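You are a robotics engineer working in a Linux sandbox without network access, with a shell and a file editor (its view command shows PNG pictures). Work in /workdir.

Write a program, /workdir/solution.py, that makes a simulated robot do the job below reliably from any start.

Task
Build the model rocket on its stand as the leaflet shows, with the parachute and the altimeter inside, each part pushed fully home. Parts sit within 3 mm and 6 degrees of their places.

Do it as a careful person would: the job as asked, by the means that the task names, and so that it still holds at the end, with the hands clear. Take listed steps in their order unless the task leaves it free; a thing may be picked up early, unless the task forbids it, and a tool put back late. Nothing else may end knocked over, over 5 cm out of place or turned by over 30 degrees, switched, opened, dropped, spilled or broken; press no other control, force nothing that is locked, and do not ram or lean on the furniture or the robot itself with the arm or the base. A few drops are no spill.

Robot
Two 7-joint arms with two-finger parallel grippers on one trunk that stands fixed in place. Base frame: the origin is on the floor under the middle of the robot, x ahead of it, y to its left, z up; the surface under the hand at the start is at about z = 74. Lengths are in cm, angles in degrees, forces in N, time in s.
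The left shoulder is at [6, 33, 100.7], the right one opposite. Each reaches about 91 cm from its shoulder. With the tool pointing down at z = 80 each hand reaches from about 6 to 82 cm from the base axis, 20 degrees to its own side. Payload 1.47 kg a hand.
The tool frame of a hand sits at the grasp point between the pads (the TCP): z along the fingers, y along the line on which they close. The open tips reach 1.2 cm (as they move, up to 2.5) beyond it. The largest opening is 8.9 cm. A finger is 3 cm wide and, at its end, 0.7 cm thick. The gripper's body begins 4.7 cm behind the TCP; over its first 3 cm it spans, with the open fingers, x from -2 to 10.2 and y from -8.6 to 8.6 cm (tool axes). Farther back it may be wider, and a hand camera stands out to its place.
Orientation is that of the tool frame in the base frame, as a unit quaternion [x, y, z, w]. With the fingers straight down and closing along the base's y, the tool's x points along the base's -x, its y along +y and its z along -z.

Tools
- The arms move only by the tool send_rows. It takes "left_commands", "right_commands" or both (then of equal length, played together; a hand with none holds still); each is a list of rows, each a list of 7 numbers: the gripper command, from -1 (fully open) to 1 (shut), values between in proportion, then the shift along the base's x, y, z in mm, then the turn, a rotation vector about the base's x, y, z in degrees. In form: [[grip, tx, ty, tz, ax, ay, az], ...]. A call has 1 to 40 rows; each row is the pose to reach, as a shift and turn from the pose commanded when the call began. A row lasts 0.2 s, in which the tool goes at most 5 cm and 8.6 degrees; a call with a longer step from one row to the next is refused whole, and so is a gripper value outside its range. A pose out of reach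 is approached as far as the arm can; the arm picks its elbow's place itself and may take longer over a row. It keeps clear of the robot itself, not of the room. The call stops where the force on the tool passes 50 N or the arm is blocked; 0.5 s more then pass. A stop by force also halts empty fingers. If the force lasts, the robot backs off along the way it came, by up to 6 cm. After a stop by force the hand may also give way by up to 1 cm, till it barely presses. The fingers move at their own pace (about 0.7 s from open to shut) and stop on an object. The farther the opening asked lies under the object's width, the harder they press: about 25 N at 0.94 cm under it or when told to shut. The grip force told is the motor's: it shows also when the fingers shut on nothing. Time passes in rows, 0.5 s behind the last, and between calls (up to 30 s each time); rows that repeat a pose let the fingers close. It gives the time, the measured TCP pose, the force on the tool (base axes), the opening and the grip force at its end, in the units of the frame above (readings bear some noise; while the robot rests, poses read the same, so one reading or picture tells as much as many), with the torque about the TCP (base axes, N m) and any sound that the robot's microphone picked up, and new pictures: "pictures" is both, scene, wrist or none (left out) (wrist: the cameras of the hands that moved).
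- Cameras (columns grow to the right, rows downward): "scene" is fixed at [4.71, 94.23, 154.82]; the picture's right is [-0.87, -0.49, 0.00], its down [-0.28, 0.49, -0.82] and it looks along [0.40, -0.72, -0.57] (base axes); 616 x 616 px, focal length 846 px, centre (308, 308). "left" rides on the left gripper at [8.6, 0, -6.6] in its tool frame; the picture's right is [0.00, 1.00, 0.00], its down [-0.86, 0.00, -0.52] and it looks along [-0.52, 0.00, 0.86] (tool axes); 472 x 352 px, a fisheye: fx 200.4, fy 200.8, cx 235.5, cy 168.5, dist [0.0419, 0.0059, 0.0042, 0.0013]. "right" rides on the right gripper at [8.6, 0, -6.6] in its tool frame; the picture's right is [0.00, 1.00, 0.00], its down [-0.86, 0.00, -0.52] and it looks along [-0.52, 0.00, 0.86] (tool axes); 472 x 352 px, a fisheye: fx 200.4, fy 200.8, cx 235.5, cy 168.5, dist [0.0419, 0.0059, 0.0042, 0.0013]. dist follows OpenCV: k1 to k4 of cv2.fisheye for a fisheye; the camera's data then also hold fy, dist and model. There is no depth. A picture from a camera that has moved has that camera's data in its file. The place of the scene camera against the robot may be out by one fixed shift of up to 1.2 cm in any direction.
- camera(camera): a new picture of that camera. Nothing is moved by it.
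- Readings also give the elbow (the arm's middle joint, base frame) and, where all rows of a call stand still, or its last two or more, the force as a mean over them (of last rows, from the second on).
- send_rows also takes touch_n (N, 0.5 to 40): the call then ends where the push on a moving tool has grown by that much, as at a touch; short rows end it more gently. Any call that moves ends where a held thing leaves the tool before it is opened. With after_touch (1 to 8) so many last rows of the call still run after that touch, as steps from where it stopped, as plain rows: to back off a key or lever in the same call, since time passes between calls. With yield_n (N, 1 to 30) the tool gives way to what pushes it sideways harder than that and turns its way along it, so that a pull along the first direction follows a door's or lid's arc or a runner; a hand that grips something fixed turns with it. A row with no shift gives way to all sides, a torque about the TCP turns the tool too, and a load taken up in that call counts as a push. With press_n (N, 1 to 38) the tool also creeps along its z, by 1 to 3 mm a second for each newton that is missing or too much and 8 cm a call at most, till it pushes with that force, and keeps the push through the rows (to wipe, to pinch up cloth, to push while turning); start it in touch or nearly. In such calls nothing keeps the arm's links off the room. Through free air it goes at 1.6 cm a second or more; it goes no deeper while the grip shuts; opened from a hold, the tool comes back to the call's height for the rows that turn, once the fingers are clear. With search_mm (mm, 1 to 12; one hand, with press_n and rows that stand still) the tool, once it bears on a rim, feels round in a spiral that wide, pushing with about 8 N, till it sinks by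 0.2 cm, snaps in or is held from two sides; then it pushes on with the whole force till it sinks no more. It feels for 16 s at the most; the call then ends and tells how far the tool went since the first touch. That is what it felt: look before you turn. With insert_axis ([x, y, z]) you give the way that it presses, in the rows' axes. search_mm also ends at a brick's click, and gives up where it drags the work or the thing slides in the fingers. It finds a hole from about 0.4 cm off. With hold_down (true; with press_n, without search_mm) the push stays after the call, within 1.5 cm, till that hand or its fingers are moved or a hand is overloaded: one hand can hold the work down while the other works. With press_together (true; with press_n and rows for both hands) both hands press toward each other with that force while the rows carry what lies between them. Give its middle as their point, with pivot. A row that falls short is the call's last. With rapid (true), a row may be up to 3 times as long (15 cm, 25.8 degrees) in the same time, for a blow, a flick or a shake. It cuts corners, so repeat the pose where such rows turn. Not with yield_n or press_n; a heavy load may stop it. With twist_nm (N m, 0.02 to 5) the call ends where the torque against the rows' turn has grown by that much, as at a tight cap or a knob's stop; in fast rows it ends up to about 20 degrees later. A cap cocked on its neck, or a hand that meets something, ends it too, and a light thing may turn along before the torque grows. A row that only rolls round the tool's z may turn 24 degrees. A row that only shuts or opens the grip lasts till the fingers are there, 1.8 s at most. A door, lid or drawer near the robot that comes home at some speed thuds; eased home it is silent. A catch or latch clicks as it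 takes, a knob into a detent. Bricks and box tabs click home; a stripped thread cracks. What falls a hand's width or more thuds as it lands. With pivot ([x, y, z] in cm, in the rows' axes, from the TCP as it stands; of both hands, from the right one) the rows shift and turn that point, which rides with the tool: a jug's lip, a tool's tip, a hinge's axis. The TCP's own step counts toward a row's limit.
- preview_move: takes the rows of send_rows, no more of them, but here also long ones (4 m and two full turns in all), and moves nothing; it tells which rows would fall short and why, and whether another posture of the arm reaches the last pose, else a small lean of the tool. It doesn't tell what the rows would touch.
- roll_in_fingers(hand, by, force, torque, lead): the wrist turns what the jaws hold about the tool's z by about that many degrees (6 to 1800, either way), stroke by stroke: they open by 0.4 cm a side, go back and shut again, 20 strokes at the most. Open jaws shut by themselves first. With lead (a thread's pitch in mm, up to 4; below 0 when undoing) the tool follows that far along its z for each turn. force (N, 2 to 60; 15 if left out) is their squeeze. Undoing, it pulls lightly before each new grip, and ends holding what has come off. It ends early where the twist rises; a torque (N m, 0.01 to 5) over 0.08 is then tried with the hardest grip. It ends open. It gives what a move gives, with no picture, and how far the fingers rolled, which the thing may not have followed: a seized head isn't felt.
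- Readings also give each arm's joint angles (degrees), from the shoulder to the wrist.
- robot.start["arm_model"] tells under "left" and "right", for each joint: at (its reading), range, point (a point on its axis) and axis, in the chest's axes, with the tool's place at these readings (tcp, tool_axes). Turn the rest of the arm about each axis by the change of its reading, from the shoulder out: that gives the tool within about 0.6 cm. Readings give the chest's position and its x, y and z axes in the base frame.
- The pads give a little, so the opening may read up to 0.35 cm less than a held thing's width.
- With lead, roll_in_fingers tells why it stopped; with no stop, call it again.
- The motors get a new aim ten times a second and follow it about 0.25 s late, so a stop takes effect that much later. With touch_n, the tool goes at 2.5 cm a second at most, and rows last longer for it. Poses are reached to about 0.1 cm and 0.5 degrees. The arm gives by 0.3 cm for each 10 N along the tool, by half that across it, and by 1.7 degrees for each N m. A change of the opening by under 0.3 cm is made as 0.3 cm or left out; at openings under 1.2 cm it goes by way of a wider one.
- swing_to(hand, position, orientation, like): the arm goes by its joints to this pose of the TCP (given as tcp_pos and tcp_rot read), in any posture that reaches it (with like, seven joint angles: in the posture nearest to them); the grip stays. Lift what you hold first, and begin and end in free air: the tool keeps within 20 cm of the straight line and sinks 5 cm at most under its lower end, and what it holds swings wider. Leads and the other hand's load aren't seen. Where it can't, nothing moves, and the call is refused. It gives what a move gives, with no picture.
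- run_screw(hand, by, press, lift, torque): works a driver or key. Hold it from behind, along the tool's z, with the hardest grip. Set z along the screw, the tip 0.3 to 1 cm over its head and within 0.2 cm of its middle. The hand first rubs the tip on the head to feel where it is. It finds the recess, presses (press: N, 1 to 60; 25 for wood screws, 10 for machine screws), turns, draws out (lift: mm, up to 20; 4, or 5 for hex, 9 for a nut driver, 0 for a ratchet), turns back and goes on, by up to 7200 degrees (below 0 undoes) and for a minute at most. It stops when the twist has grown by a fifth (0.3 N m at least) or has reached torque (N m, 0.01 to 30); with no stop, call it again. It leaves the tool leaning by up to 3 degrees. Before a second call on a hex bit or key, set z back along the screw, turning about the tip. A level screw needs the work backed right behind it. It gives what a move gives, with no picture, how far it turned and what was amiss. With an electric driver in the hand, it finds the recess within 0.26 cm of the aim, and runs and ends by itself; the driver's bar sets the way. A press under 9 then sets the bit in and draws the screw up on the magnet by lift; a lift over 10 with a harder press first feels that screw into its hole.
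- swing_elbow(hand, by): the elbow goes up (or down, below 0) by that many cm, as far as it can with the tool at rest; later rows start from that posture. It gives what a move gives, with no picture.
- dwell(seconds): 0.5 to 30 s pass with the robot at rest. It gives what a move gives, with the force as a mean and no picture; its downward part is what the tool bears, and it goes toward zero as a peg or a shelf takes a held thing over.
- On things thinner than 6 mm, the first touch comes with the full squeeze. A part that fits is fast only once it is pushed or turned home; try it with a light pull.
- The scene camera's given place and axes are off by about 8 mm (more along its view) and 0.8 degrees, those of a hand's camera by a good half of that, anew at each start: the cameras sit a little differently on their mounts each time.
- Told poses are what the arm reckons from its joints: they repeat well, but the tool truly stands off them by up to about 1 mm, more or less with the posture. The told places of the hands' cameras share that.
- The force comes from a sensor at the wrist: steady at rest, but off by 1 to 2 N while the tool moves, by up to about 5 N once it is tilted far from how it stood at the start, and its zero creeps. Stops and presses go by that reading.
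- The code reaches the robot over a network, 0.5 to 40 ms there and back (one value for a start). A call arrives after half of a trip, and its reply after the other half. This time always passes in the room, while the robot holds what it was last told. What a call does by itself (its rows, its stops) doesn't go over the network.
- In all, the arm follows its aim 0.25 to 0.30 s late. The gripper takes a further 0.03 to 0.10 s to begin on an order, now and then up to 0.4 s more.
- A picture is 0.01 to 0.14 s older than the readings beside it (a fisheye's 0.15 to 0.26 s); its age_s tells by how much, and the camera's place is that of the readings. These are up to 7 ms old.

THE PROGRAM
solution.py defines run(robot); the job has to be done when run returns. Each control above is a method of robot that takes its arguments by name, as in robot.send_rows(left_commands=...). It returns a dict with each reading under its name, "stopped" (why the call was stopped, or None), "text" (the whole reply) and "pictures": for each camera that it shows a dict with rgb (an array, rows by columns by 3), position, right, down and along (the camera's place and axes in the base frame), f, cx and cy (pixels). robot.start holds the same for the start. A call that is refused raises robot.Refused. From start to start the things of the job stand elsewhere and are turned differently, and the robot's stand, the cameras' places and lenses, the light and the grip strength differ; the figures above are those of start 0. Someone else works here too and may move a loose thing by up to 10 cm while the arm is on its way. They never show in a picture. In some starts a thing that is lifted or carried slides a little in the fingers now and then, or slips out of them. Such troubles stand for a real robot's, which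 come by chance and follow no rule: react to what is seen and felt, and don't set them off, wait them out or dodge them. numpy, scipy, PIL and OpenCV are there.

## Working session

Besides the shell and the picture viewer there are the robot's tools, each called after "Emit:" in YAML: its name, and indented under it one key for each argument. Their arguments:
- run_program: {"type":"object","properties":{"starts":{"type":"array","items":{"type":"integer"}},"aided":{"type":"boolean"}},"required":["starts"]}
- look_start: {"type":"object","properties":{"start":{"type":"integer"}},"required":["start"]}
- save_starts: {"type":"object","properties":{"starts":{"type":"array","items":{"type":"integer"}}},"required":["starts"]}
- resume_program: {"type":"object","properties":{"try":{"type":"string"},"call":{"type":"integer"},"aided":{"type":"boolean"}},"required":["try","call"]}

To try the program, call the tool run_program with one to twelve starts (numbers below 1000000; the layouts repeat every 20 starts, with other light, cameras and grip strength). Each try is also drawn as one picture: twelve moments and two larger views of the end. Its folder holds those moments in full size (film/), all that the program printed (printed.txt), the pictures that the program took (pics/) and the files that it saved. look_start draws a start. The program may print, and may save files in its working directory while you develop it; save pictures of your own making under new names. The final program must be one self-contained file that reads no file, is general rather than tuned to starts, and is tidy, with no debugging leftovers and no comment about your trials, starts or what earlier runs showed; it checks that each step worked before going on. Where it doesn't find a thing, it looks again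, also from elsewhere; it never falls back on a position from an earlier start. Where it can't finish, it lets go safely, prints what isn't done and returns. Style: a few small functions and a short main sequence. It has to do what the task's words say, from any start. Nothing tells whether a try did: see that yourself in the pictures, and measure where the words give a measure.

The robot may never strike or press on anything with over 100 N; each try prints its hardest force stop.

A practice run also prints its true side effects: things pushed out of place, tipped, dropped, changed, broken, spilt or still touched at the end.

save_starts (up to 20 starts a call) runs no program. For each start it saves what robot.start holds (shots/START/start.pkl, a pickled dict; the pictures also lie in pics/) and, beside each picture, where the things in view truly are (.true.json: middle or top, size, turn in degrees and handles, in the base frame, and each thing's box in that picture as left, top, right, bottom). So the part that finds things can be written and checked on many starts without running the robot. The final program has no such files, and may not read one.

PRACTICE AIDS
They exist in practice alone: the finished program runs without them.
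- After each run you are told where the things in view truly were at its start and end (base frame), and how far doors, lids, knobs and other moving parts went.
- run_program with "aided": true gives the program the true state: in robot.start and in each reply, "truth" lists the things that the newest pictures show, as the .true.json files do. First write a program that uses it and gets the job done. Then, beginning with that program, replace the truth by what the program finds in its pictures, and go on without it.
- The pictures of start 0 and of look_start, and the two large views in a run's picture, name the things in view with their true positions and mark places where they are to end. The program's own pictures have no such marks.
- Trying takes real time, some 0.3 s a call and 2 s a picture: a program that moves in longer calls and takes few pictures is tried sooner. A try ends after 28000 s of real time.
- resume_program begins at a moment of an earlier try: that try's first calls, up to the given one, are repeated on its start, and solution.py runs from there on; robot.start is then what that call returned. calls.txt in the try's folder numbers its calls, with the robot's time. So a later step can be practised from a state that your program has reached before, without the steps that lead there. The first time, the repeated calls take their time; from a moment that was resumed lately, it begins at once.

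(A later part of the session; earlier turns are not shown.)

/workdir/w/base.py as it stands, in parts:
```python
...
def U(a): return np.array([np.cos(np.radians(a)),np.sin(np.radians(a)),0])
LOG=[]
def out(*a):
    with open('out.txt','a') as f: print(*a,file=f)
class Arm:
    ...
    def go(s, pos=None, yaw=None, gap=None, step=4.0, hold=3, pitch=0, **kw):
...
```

```bash
cd /workdir; cat solution.py; cat w/cal1.py; cat w/mont.py
```

```text
import pickle, time
import numpy as np, cv2
from scipy.spatial.transform import Rotation as Rot
DOWN = Rot.from_quat([0, 1, 0, 0])
def down(yaw=0, pitch=0):
    return Rot.from_euler('z', yaw, degrees=True) * Rot.from_euler('y', pitch, degrees=True) * DOWN
def U(a): return np.array([np.cos(np.radians(a)),np.sin(np.radians(a)),0])
LOG=[]
def out(*a):
    with open('out.txt','a') as f: print(*a,file=f)
class Arm:
    def __init__(s, robot, side, yaw=0):
        s.robot, s.side, s.grip = robot, side, -1.0
        s.read(robot.start); s.aim=s.pos.copy(); s.arot=s.rot; s.yaw=yaw
        if s.r[side+'_finger_gap']<8.5: s.grip=1.0
    def read(s, r):
        s.r = r
        s.pos = np.array(r[s.side+'_tcp_pos']); s.rot = Rot.from_quat(r[s.side+'_tcp_rot'])
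        return r
    def rows(s, rows, **kw):
        r = s.robot.send_rows(**{s.side+'_commands': [[float(v) for v in x] for x in rows]}, **kw)
        s.read(r)
        s.aim=s.aim+np.array(rows[-1][1:4])/10; s.arot=Rot.from_rotvec(rows[-1][4:],degrees=True)*s.arot
        extra=[l for l in r['text'].split('\n') if not l.startswith(('left','right','chest','time_s'))]
        if r['stopped'] or extra: out('   >>', r['stopped'], extra)
        if r['stopped'] or 'press_n' in kw: s.aim=s.pos.copy(); s.arot=s.rot
        elif np.linalg.norm(r[s.side+'_wrist_force'])<2: s.aim+=0.4*(s.pos-s.aim)
        return r
    def go(s, pos=None, yaw=None, gap=None, step=4.0, hold=3, pitch=0, **kw):
        if gap is not None: s.grip = 1-2*gap/8.88
        if yaw is not None and abs(yaw-s.yaw)>150: s.go(None,(yaw+s.yaw)/2,hold=0)
        if yaw is not None: s.yaw=yaw
        d = (np.array(pos, float) - s.aim) if pos is not None else np.zeros(3)
        w = (down(s.yaw,pitch) * s.arot.inv()).as_rotvec(degrees=True)
        n = max(1, int(np.ceil(max(np.linalg.norm(d)/step, np.linalg.norm(w)/8))))
        rows = [[s.grip, *(d*10*k/n), *(w*k/n)] for k in range(1, n+1)]
        rows += [rows[-1]]*hold
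        return s.rows(rows, **kw)
    def snap(s, tag, cam=None):
        r = s.robot.camera(camera=cam or s.side)
        p = r['pictures'][cam or s.side]
        LOG.append(dict(tag=tag, pic=p, pos=s.pos.copy(), quat=s.rot.as_quat(), side=s.side, truth=r.get('truth')))
        pickle.dump(LOG, open('log.pkl','wb'))
        return p
    def say(s, tag=''):
        r=s.r; k=s.side
        out(tag, 't',r['time_s'], s.pos, np.round((s.rot*down(s.yaw).inv()).as_euler('xyz',degrees=True),1), 'F',r[k+'_wrist_force'],'M',r[k+'_moment'],'gap',r[k+'_finger_gap'],r[k+'_gripper_force'])
def tip(gap): return 1.2+np.sqrt(5.5**2-(3.55-(8.88-gap)/2)**2)-4.2
def run(robot):
    L=Arm(robot,'left'); R=Arm(robot,'right')
    R.go([40,-30,108])
    ax={'left':np.array([52.66,3.99,0]),'right':np.array([52.88,4.04,0])}
    # name, xy, arm, yaw, width, tip height, mouth z, expected seat
    for name,xy,A,yaw,w,th,mouth,seat in [('tube',[64.9,8.5],L,20,4.3,6.0,82.8,80.8),('chute',[57.6,-4.2],R,-150,3.3,3.3,89.8,86.8),('coupler',[41.5,-1.3],R,0,4.3,1.3,89.8,88.8),
            ('alti',[59.5,11.6],L,210,2.2,2.0,92.3,90.8),('clear',[53.8,-16.8],R,0,4.3,2.6,92.3,91.3),('nose',[47.5,15.7],L,100,4.3,1.4,96.9,95.9)]:
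        O=R if A is L else L
        O.go([38,32*(1 if O is L else -1),108],yaw=0)
        a=ax[A.side]; g=np.array([*xy,74+th+tip(w)])+a-[52.85,4,0]; off=th+tip(w)
        A.go([*A.aim[:2],108]); A.go([*g[:2],108],yaw,gap=w+2.5); A.go(g+[0,0,8]); A.go(g,step=1.5,touch_n=8); A.say('at '+name); A.snap('at')
        A.go(gap=0); A.say('shut'); A.snap('shut')
        A.go(g+[0,0,2],step=0.5); A.go([*g[:2],mouth+3+off]); A.go(a+[0,0,mouth+3+off],0 if A is R else 20); A.snap('hover')
        A.go(a+[0,0,mouth+0.3+off],step=0.5); A.say('above'); A.snap('above')
        f0=np.array(A.r[A.side+'_wrist_force'])
        for k in range(40):
            f=np.array(A.r[A.side+'_wrist_force'])-f0
            if f[2]>32 or (name in('chute','alti') and (f[2]>6 or A.pos[2]-off<seat-0.2)): break
            A.rows([[A.grip,*np.clip(f[:2]*0.25,-2,2),-2,0,0,0]]*3)
            out('  z %.2f cmd %.2f'%(A.pos[2]-off,A.aim[2]-off),np.round((A.pos-a)[:2],2),np.round((A.aim-a)[:2],2),A.r[A.side+'_wrist_force'],A.r[A.side+'_moment'])
        A.snap('home')
        A.go([*a[:2],A.pos[2]],step=0.3); A.say('unloaded')
        A.go(gap=w+1.5); A.say('open'); A.go(A.aim+[0,0,8],step=1); A.snap('left')
    L.go([40,35,110],0)
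    R.go([53,-12,98],-270); R.snap('side');R.go([53,-12,88],-270); R.snap('side'); R.snap('scene','scene')
import sys; sys.path.insert(0,'w')
from geo import *; from mont import mont
L=pickle.load(open('runs/005_start0/log.pkl','rb'))[:20]
def model(x): return [circ(x[6:8],x[8],x[9]),circ(x[10:12],x[12],x[13],120)]
x=np.r_[np.zeros(6),52.85,4,0.9,82.8,52.85,4,4.5,75.2]
for W in (14,8,4,2,2):
    obs=[]
    for e in L:
        p=e['pic']; f=p['rgb'].astype(float); ch=[f.mean(2), -(f[...,0]-f[...,2])]
        for k,X in enumerate(model(x)):
            uv=proj(p,X,x[:6]); t=np.roll(uv,-1,0)-np.roll(uv,1,0); n=np.c_[t[:,1],-t[:,0]]; n/=np.linalg.norm(n,axis=1)[:,None]
            if ((uv-uv.mean(0))*n).sum()<0: n=-n
            s=np.arange(-W-2,W+2.01,0.25); P=sample(ch[k],uv[:,None]+s[None,:,None]*n[:,None]); G=gaussian_filter1d(P,3,axis=1,order=1)*4
            G[:,:8]=0;G[:,-8:]=0
            i=G.argmax(1); r=np.arange(len(i)); ok=(G[r,i]>8)&(i>8)&(i<len(s)-9)
            i=np.clip(i,1,len(s)-2); d=s[i]+0.25*0.5*(G[r,i-1]-G[r,i+1])/(G[r,i-1]-2*G[r,i]+G[r,i+1]-1e-9)
            obs.append((p,k,ok,uv+d[:,None]*n,n))
    def res(x,split=False):
        M=model(x); o=[((proj(p,M[k],x[:6])-q)*n).sum(1)[ok] for p,k,ok,q,n in obs]
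        return o if split else np.concatenate(o+[[(x[9]-82.8)*100]])
    r=least_squares(res,x,loss='cauchy',f_scale=max(W/6,.3)); x=r.x
    print(W,np.round(x,3),np.median(abs(r.fun)))
print([round(float(np.median(abs(o))),2) for o in res(x,1)])
np.save('w/m_right0.npy',x[:6])
# per picture shift
for j,e in enumerate(L):
    def rj(d):
        y=x.copy(); y[6:8]+=d[:2]; y[10:12]+=d[:2]; y[9]+=d[2]; y[13]+=d[2]; return np.concatenate(res(y,1)[2*j:2*j+2])
    q=least_squares(rj,np.zeros(3),loss='cauchy',f_scale=.3); print(e['tag'],np.round(q.x*10,2),round(np.median(abs(q.fun)),2))
mont([ortho(L[i]['pic'],x[6:8]+2.2*np.array([np.cos(a),np.sin(a)]),80.2,1.5,0.005,x[:6]) for i,a in ((7,-2.094),(8,-2.094),(9,-2.094),(11,0),(12,0),(13,0))],3,'w/m.png')
import pickle, sys, numpy as np, cv2
def mont(ims, cols, path, scale=1):
    ims=[cv2.resize(i,None,fx=scale,fy=scale,interpolation=cv2.INTER_CUBIC) if scale!=1 else i for i in ims]
    h=max(i.shape[0] for i in ims); w=max(i.shape[1] for i in ims)
    rows=(len(ims)+cols-1)//cols
    out=np.zeros((rows*h,cols*w,3),np.uint8)
    for k,i in enumerate(ims):
        out[k//cols*h:k//cols*h+i.shape[0],k%cols*w:k%cols*w+i.shape[1]]=i
    cv2.imwrite(path,out[:,:,::-1])
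if __name__=='__main__':
    L=pickle.load(open(sys.argv[1],'rb'))
    a,b=int(sys.argv[2]),int(sys.argv[3])
    ims=[]
    for e in L[a:b]:
        im=np.ascontiguousarray(e['pic']['rgb']); cv2.putText(im,e['tag'],(5,15),0,0.5,(255,255,0),1); ims.append(im)
    mont(ims,int(sys.argv[4]),'/workdir/w/m.png',float(sys.argv[5]))
```

```bash
cd /workdir; cat runs/008_start0/out.txt | grep -v '^  z' | cut -c1-200; python3 w/mont.py runs/008_start0/log.pkl 0 12 3 1
```

```text
at tube t 150.5 [64.68  8.48 82.37] [-0.3 -0.2  0. ] F [-0.3, 0.0, -0.1] M [-0.01, -0.04, 0.0] gap 6.8 0.0
shut t 152.2 [64.73  8.49 82.39] [-0.3 -0.2  0. ] F [-0.1, 0.0, 0.0] M [0.01, -0.01, 0.0] gap 4.28 25.2
above t 160.1 [52.68  4.   91.5 ] [-0.3 -0.1  0. ] F [-0.4, -0.3, -0.4] M [0.05, -0.06, 0.0] gap 4.28 24.9
unloaded t 207.8 [52.72  3.97 85.66] [-0.3 -0.1  0. ] F [0.1, -0.1, 0.4] M [0.03, -0.01, 0.0] gap 4.28 24.6
open t 209.4 [52.72  3.97 85.66] [-0.3 -0.1  0. ] F [0.1, -0.1, 0.1] M [0.02, 0.01, -0.01] gap 5.75 0.1
at chute t 227.9 [57.64 -4.19 79.75] [ 0.3  0.1 -0.3] F [0.2, -0.6, -0.8] M [0.06, 0.01, 0.0] gap 5.8 0.1
shut t 229.7 [57.62 -4.14 79.77] [ 0.1 -0.1 -0.3] F [0.0, -0.2, -0.9] M [0.04, 0.0, 0.0] gap 0.0 20.1
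above t 241.0 [52.86  3.96 95.88] [-0.1 -0.1 -0.3] F [-0.1, 0.0, -0.8] M [0.01, -0.02, 0.0] gap 0.0 20.4
unloaded t 262.6 [52.88  3.99 92.23] [-0.1 -0.1 -0.3] F [0.0, -0.2, -0.6] M [0.04, -0.01, 0.0] gap 0.0 19.7
open t 264.3 [52.88  3.99 92.24] [-0.1 -0.1 -0.3] F [-0.1, -0.1, -0.7] M [0.01, 0.0, -0.01] gap 4.81 0.0
at coupler t 278.5 [41.54 -1.22 77.71] [-0.1 -0.1 -0.3] F [0.0, -0.2, -0.6] M [0.04, 0.0, 0.0] gap 6.8 0.0
shut t 280.2 [41.55 -1.19 77.72] [-0.2 -0.2 -0.3] F [-0.6, -0.5, 2.0] M [-0.05, 0.0, -0.01] gap 4.28 24.4
above t 288.5 [52.86  4.   93.77] [-0.1 -0.  -0.3] F [-0.2, -0.1, -1.0] M [0.02, -0.01, -0.01] gap 4.28 24.6
unloaded t 315.1 [52.93  4.15 92.21] [ 0.1 -0.1 -0.3] F [0.3, -0.2, 3.0] M [0.11, 0.05, -0.01] gap 4.28 24.3
open t 317.2 [52.93  4.14 92.23] [ 0.2 -0.1 -0.3] F [0.2, -0.3, -0.6] M [0.05, 0.04, -0.01] gap 5.84 0.0
at alti t 338.4 [59.26 11.61 78.53] [0.3 0.1 0. ] F [0.0, -0.1, -0.1] M [0.0, 0.01, -0.01] gap 4.68 0.1
shut t 340.1 [59.26 11.61 78.54] [0.3 0.1 0. ] F [0.0, -0.1, -0.1] M [0.0, 0.0, -0.01] gap 2.16 24.5
above t 352.9 [52.64  3.97 97.06] [-0.2 -0.   0.1] F [-0.1, -0.1, 0.0] M [0.01, -0.01, -0.01] gap 2.16 25.2
unloaded t 365.7 [52.66  4.02 95.54] [-0.2 -0.2  0. ] F [0.0, 0.5, 2.8] M [0.03, -0.03, -0.02] gap 2.16 24.6
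open t 367.3 [52.65  4.02 95.47] [-0.2 -0.2  0. ] F [-0.3, -0.1, 0.1] M [0.0, -0.04, -0.01] gap 3.67 0.0
at clear t 383.0 [ 53.83 -16.79  78.96] [-0.   0.1 -0.2] F [0.2, -0.2, -0.3] M [0.03, 0.05, -0.01] gap 6.85 0.1
shut t 384.8 [ 53.83 -16.79  78.97] [-0.   0.1 -0.2] F [0.3, -0.2, -0.3] M [0.03, 0.05, -0.01] gap 4.24 24.5
above t 393.5 [52.89  4.1  97.56] [-0.   0.1 -0.2] F [0.2, -0.3, -0.9] M [0.05, 0.04, -0.01] gap 4.24 25.1
unloaded t 434.7 [52.97  4.04 93.4 ] [ 0.2  0.1 -0.2] F [-0.3, 0.6, 1.9] M [0.09, 0.01, -0.01] gap 4.2 23.9
open t 436.2 [52.92  4.06 93.29] [-0.2 -0.  -0.3] F [0.1, -0.1, -0.6] M [0.03, 0.03, -0.01] gap 5.84 0.0
at nose t 453.8 [47.36 15.72 77.75] [ 0.2 -0.3 -0.3] F [-0.4, -0.3, 0.0] M [0.02, -0.06, 0.0] gap 6.76 0.0
shut t 455.5 [47.36 15.72 77.76] [ 0.2 -0.3 -0.3] F [-0.6, -0.2, 0.2] M [0.02, -0.08, 0.0] gap 4.2 24.9
above t 465.4 [ 52.66   3.98 100.91] [-0.3 -0.1  0. ] F [-0.6, -0.1, -0.1] M [0.0, -0.08, 0.0] gap 4.2 24.7
unloaded t 496.5 [52.69  3.98 98.73] [-0.4 -0.2  0. ] F [0.1, -0.8, 2.4] M [-0.1, -0.14, 0.0] gap 4.24 24.6
open t 498.2 [52.69  4.03 98.61] [-0.1  0.1  0. ] F [-0.5, -0.1, 0.1] M [0.02, -0.07, 0.0] gap 5.84 0.1
```

View /workdir/w/m.png

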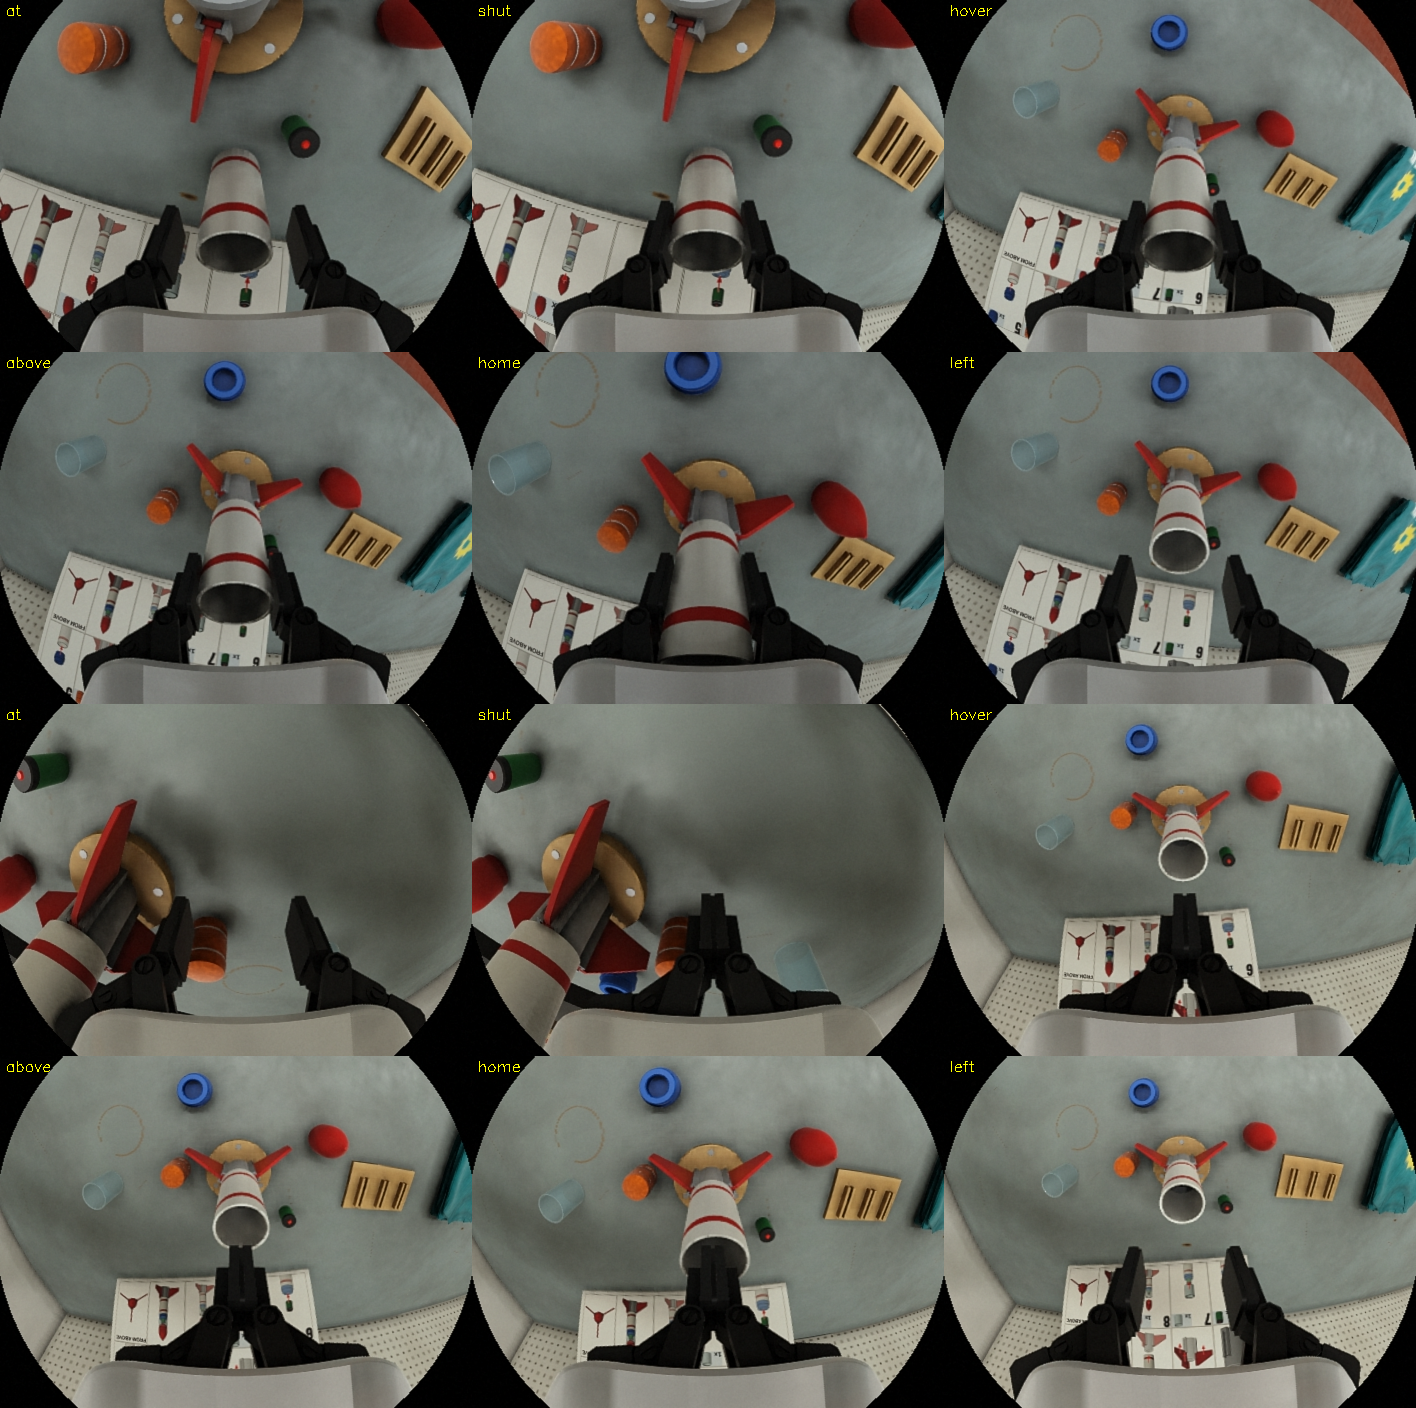

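```bash
cd /workdir; python3 w/mont.py runs/008_start0/log.pkl 12 24 3 1; cp w/m.png w/m1.png;  python3 w/mont.py runs/008_start0/log.pkl 24 38 3 1
```

```text
(no output)
```

View /workdir/w/m1.png

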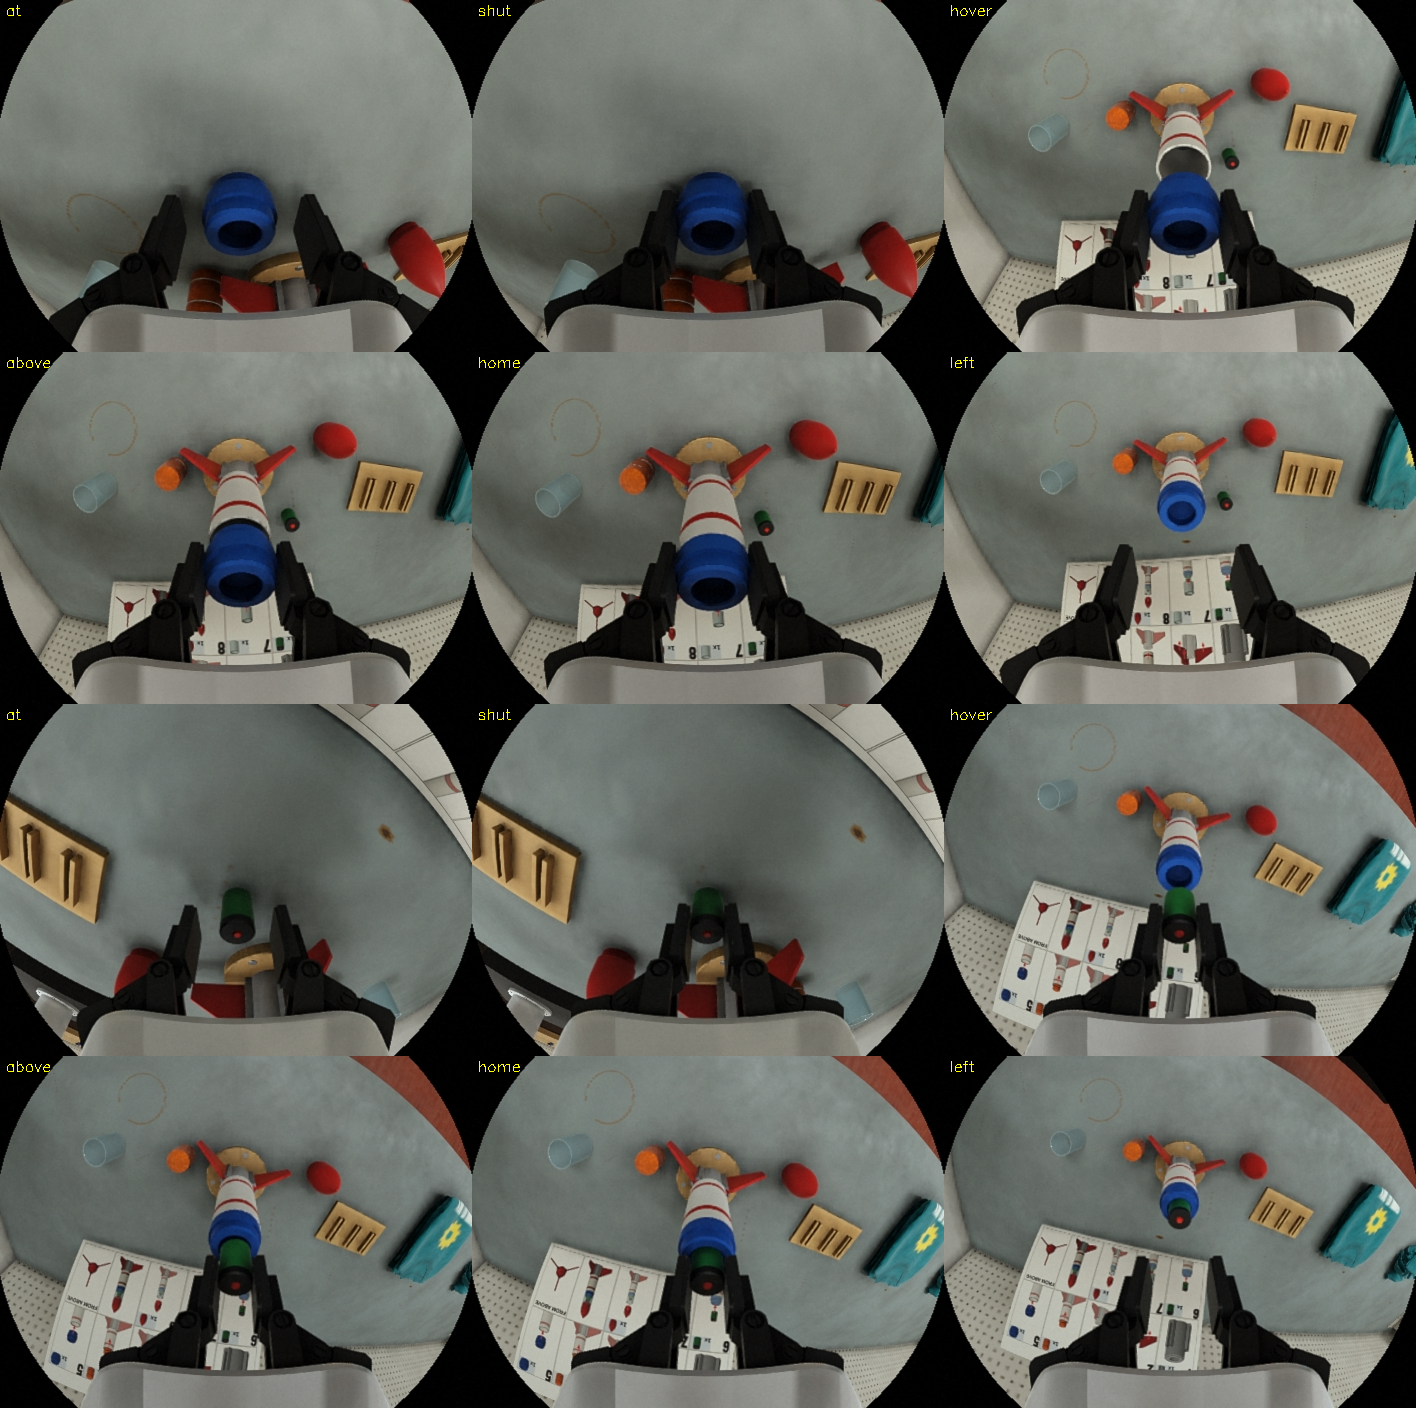

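View /workdir/w/m.png

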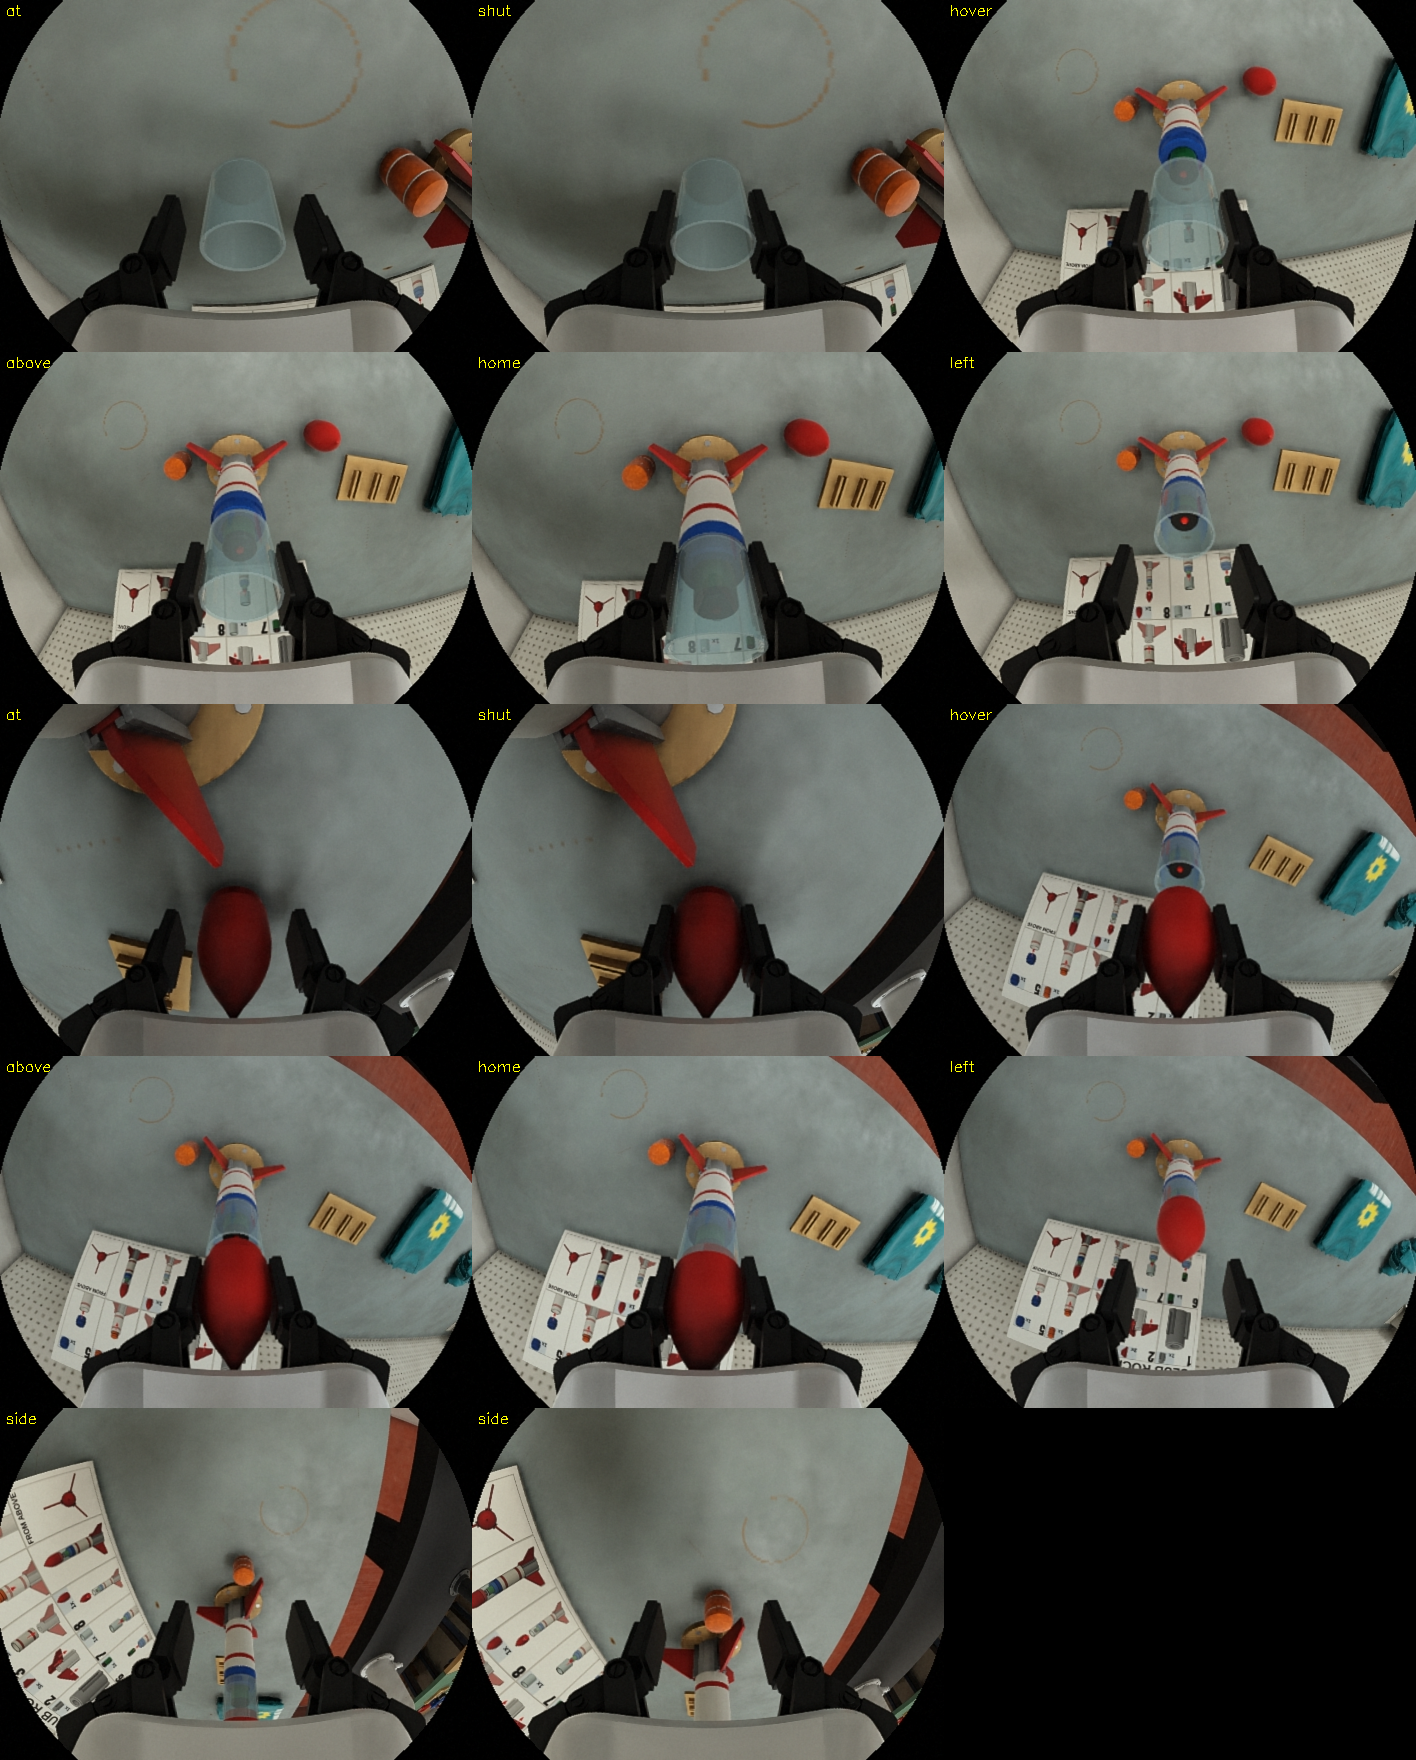

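```bash
cd /workdir; ls runs/008_start0/film runs/008_start0/pics | head -30; python3 - <<'E'
import json,glob,numpy as np,pickle
from PIL import Image
im=Image.open('runs/008_start0/film.png'); print(im.size)
w,h=im.size; im.crop((0,h-w//2,w,h)).save('w/m.png')
for s in range(20):
    T={}
    for c in ('scene','left','right'):
        j=json.load(open(f'shots/{s}/pics/000_{c}.true.json'))
        for t in (j['things'] if isinstance(j,dict) else j): T[t['name']]=t
    if s==0:
        for k,t in T.items(): print({a:b for a,b in t.items() if a!='box'})
    lf=[t for k,t in T.items() if 'leaf' in k or 'sheet' in k or 'instr' in k]
    print(s,[(t['centre'],t['size'],t['yaw'],t.get('tilt')) for t in lf])
d=pickle.load(open('shots/0/start.pkl','rb')); print(d.keys()); print(d['arm_model']['left'])
E
```

```text
runs/008_start0/film:
00_0s.png
01_25s.png
02_49s.png
03_83s.png
04_108s.png
05_136s.png
06_170s.png
07_212s.png
08_267s.png
09_370s.png
10_460s.png
11_514s.png

runs/008_start0/pics:
116_scene.json
116_scene.png
124_left.json
124_left.png
127_left.json
127_left.png
131_left.json
131_left.png
133_left.json
133_left.png
179_left.json
179_left.png
184_left.json
184_left.png
191_right.json
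(1280, 1000)
{'name': 'rocket fin', 'centre': [54.5, 24.1, 77.3], 'size': [5.8, 0.8, 5.0], 'yaw': -1.0, 'tilt': 0, 'foot_top_z': [74.8, 79.7]}
{'name': 'white body tube', 'centre': [64.9, 8.5, 78.5], 'size': [4.3, 4.3, 9.0], 'yaw': 90.0, 'tilt': 0, 'foot_top_z': [74.0, 83.0]}
{'name': 'packed parachute', 'centre': [57.6, -4.2, 76.4], 'size': [3.3, 3.3, 4.8], 'yaw': -96.0, 'tilt': 0, 'foot_top_z': [74.0, 78.8]}
{'name': 'blue coupler', 'centre': [41.5, -1.3, 75.7], 'size': [4.3, 4.3, 3.5], 'yaw': 0.0, 'tilt': 0, 'foot_top_z': [74.0, 77.5]}
{'name': 'rocket altimeter', 'centre': [59.5, 11.6, 75.7], 'size': [2.2, 2.2, 3.4], 'yaw': 178.0, 'tilt': 0, 'foot_top_z': [74.0, 77.4]}
{'name': 'clear payload tube', 'centre': [53.8, -16.8, 76.8], 'size': [4.3, 4.3, 5.6], 'yaw': -74.0, 'tilt': 0, 'foot_top_z': [74.0, 79.6]}
{'name': 'red nose cone', 'centre': [47.5, 15.7, 77.8], 'size': [4.3, 4.3, 7.7], 'yaw': -16.0, 'tilt': 0, 'foot_top_z': [74.0, 81.7]}
{'name': 'rocket tail', 'centre': [53.1, 4.0, 79.0], 'size': [4.9, 4.4, 7.6], 'yaw': -90.0, 'tilt': 0, 'foot_top_z': [75.2, 82.8]}
{'name': 'fin holder', 'centre': [54.4, 28.7, 74.9], 'size': [14.0, 8.0, 1.8], 'yaw': -91.0, 'tilt': 0, 'foot_top_z': [74.0, 75.8]}
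{'name': 'folded teal t-shirt', 'centre': [49.1, 55.2, 75.0], 'size': [21.5, 24.4, 2.1], 'yaw': -91.0, 'tilt': 0, 'foot_top_z': [73.8, 76.2]}
{'name': 'rocket leaflet', 'centre': [83.7, -1.8, 87.3], 'size': [42.0, 19.3, 26.5], 'yaw': -85.0, 'tilt': 0, 'foot_top_z': [74.0, 100.5]}
0 [([83.7, -1.8, 87.3], [42.0, 19.3, 26.5], -85.0, 0)]
1 [([73.3, 7.9, 87.3], [42.0, 19.3, 26.5], -84.0, 0)]
2 []
3 [([77.6, -13.2, 87.3], [42.0, 19.3, 26.5], -91.0, 0)]
4 [([72.1, -10.2, 87.3], [42.0, 19.3, 26.5], -89.0, 0)]
5 []
6 [([74.1, 6.9, 87.3], [42.0, 19.3, 26.5], -92.0, 0)]
7 [([70.3, -10.6, 87.3], [42.0, 19.3, 26.5], -83.0, 0)]
8 [([75.9, -8.1, 87.3], [42.0, 19.3, 26.5], -84.0, 0)]
9 [([69.1, 7.8, 87.3], [42.0, 19.3, 26.5], -86.0, 0)]
10 [([79.0, -19.8, 87.3], [42.0, 19.3, 26.5], -78.0, 0)]
11 []
12 [([71.7, 5.6, 87.3], [42.0, 19.3, 26.5], -87.0, 0)]
13 []
14 []
15 [([74.2, -2.7, 87.3], [42.0, 19.3, 26.5], -91.0, 0)]
16 [([72.8, -19.4, 87.3], [42.0, 19.3, 26.5], -91.0, 0)]
17 [([74.7, -22.4, 87.3], [42.0, 19.3, 26.5], -89.0, 0)]
18 [([79.3, 9.9, 87.3], [42.0, 19.3, 26.5], -91.0, 0)]
19 [([84.3, -11.9, 87.3], [42.0, 19.3, 26.5], -92.0, 0)]
dict_keys(['stopped', 'text', 'time_s', 'left_tcp_pos', 'left_tcp_rot', 'left_wrist_force', 'left_moment', 'left_finger_gap', 'left_gripper_force', 'left_joint angles', 'left_elbow', 'right_tcp_pos', 'right_tcp_rot', 'right_wrist_force', 'right_moment', 'right_finger_gap', 'right_gripper_force', 'right_joint angles', 'right_elbow', 'chest position', 'chest axes', 'pictures', 'arm_model'])
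{'at': [61.81, -45.65, -39.41, 122.8, -27.27, 94.99, -150.6], 'range': [[-175.0, 175.0], [-116.0, 118.0], [-175.0, 175.0], [-3.0, 181.0], [-175.0, 175.0], [-95.0, 178.0], [-175.0, 175.0]], 'point': [[6.0, 33.0, 0.0], [6.0, 33.0, 0.0], [-3.9, 51.47, 20.48], [0.38, 50.54, 23.38], [31.32, 37.15, 33.19], [31.32, 37.15, 33.19], [37.95, 33.45, 23.48]], 'axis': [[0.0, 0.0, -1.0], [0.8814, 0.4724, 0.0], [0.3378, -0.6303, -0.699], [0.4713, 0.7561, -0.454], [-0.8678, 0.4894, -0.0858], [0.491, 0.8711, 0.0029], [-0.0003, -0.0031, 1.0]], 'slides': [False, False, False, False, False, False, False], 'tcp': [37.95, 33.49, 8.5], 'tool_axes': [[-1.0, 0.0001, -0.0003], [0.0001, 1.0, 0.0031], [0.0003, 0.0031, -1.0]]}
```

View /workdir/w/m.png

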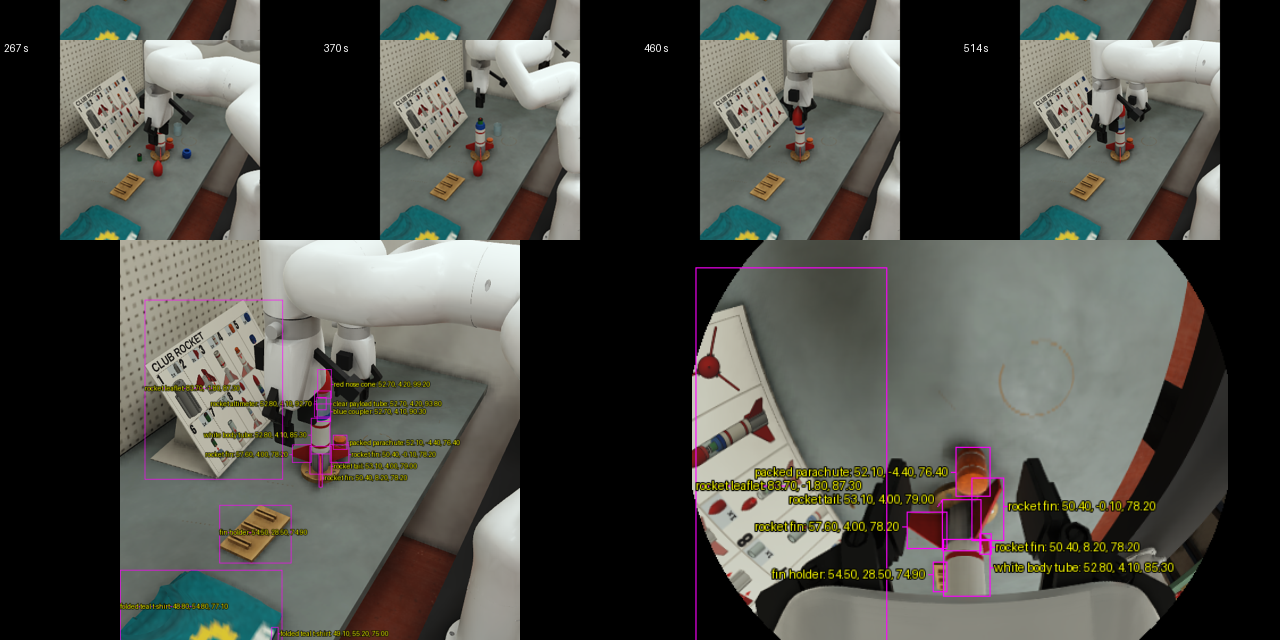

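```bash
cd /workdir; cat w/base.py > solution.py; cat >> solution.py <<'E'
def run(robot):
    L=Arm(robot,'left'); R=Arm(robot,'right')
    T={}
    def snap(A,tag):
        A.snap(tag); LOG[-1]['gap']=A.r[A.side+'_finger_gap']
        for t in LOG[-1]['truth']:
            if t['name']!='rocket fin': T[t['name']]=t
    L.go([36,36,110],0)
    R.go([36,-32,108],0); snap(R,'survey')
    R.go([56,-28,108],0); snap(R,'survey')
    R.go([46,-6,108],0); snap(R,'survey')
    tail=np.array([*T['rocket tail']['centre'][:2],0])-[.25,0,0]
    for A,sg in ((R,-1),(L,1)):
        if A is L:
            R.go([36,-36,110],0)
            for p in ([36,28,108],[56,26,108],[46,4,108]): L.go(p,0); snap(L,'survey')
        for yaw,dx,dy,z in ((0,0,0,88),(0,7,0,88),(60,4,4,90),(120,8,0,87),(180,0,0,96),(240,2,-4,88),(270,8,0,88)):
            A.go(tail+dx*U(sg*yaw)+dy*U(sg*yaw+90)+[0,0,z],sg*yaw,hold=4); snap(A,'cal')
            out(A.side,yaw,A.r[A.side+'_joint angles'])
        A.go([*A.aim[:2],106],0)
        for n,t in list(T.items()):
            c=t['centre']
            if n in('white body tube','packed parachute','blue coupler','rocket altimeter','clear payload tube','red nose cone') and (c[1]>-3)==(A is L):
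                A.go([c[0],c[1],98],0); A.go([c[0],c[1],max(89,t['foot_top_z'][1]+7)],0,hold=4); snap(A,'look '+n); A.go([c[0],c[1],98],0,hold=0)
        A.go([*A.aim[:2],106],0)
    h=T['fin holder']; c=h['centre']; y=h['yaw']+90
    for yaw in (60,120,180):
        L.go([c[0],c[1],98],y+yaw,hold=0); L.go([c[0],c[1],88],hold=4); snap(L,'holder')
    out(robot.preview_move(left_commands=[[-1,0,0,0,0,0,170],[-1,0,0,0,0,0,200],[-1,900,0,0,0,0,200]]))
    out(L.r['text'])
    pickle.dump(LOG, open('log.pkl','wb'))
E
```

```text
(no output)
```

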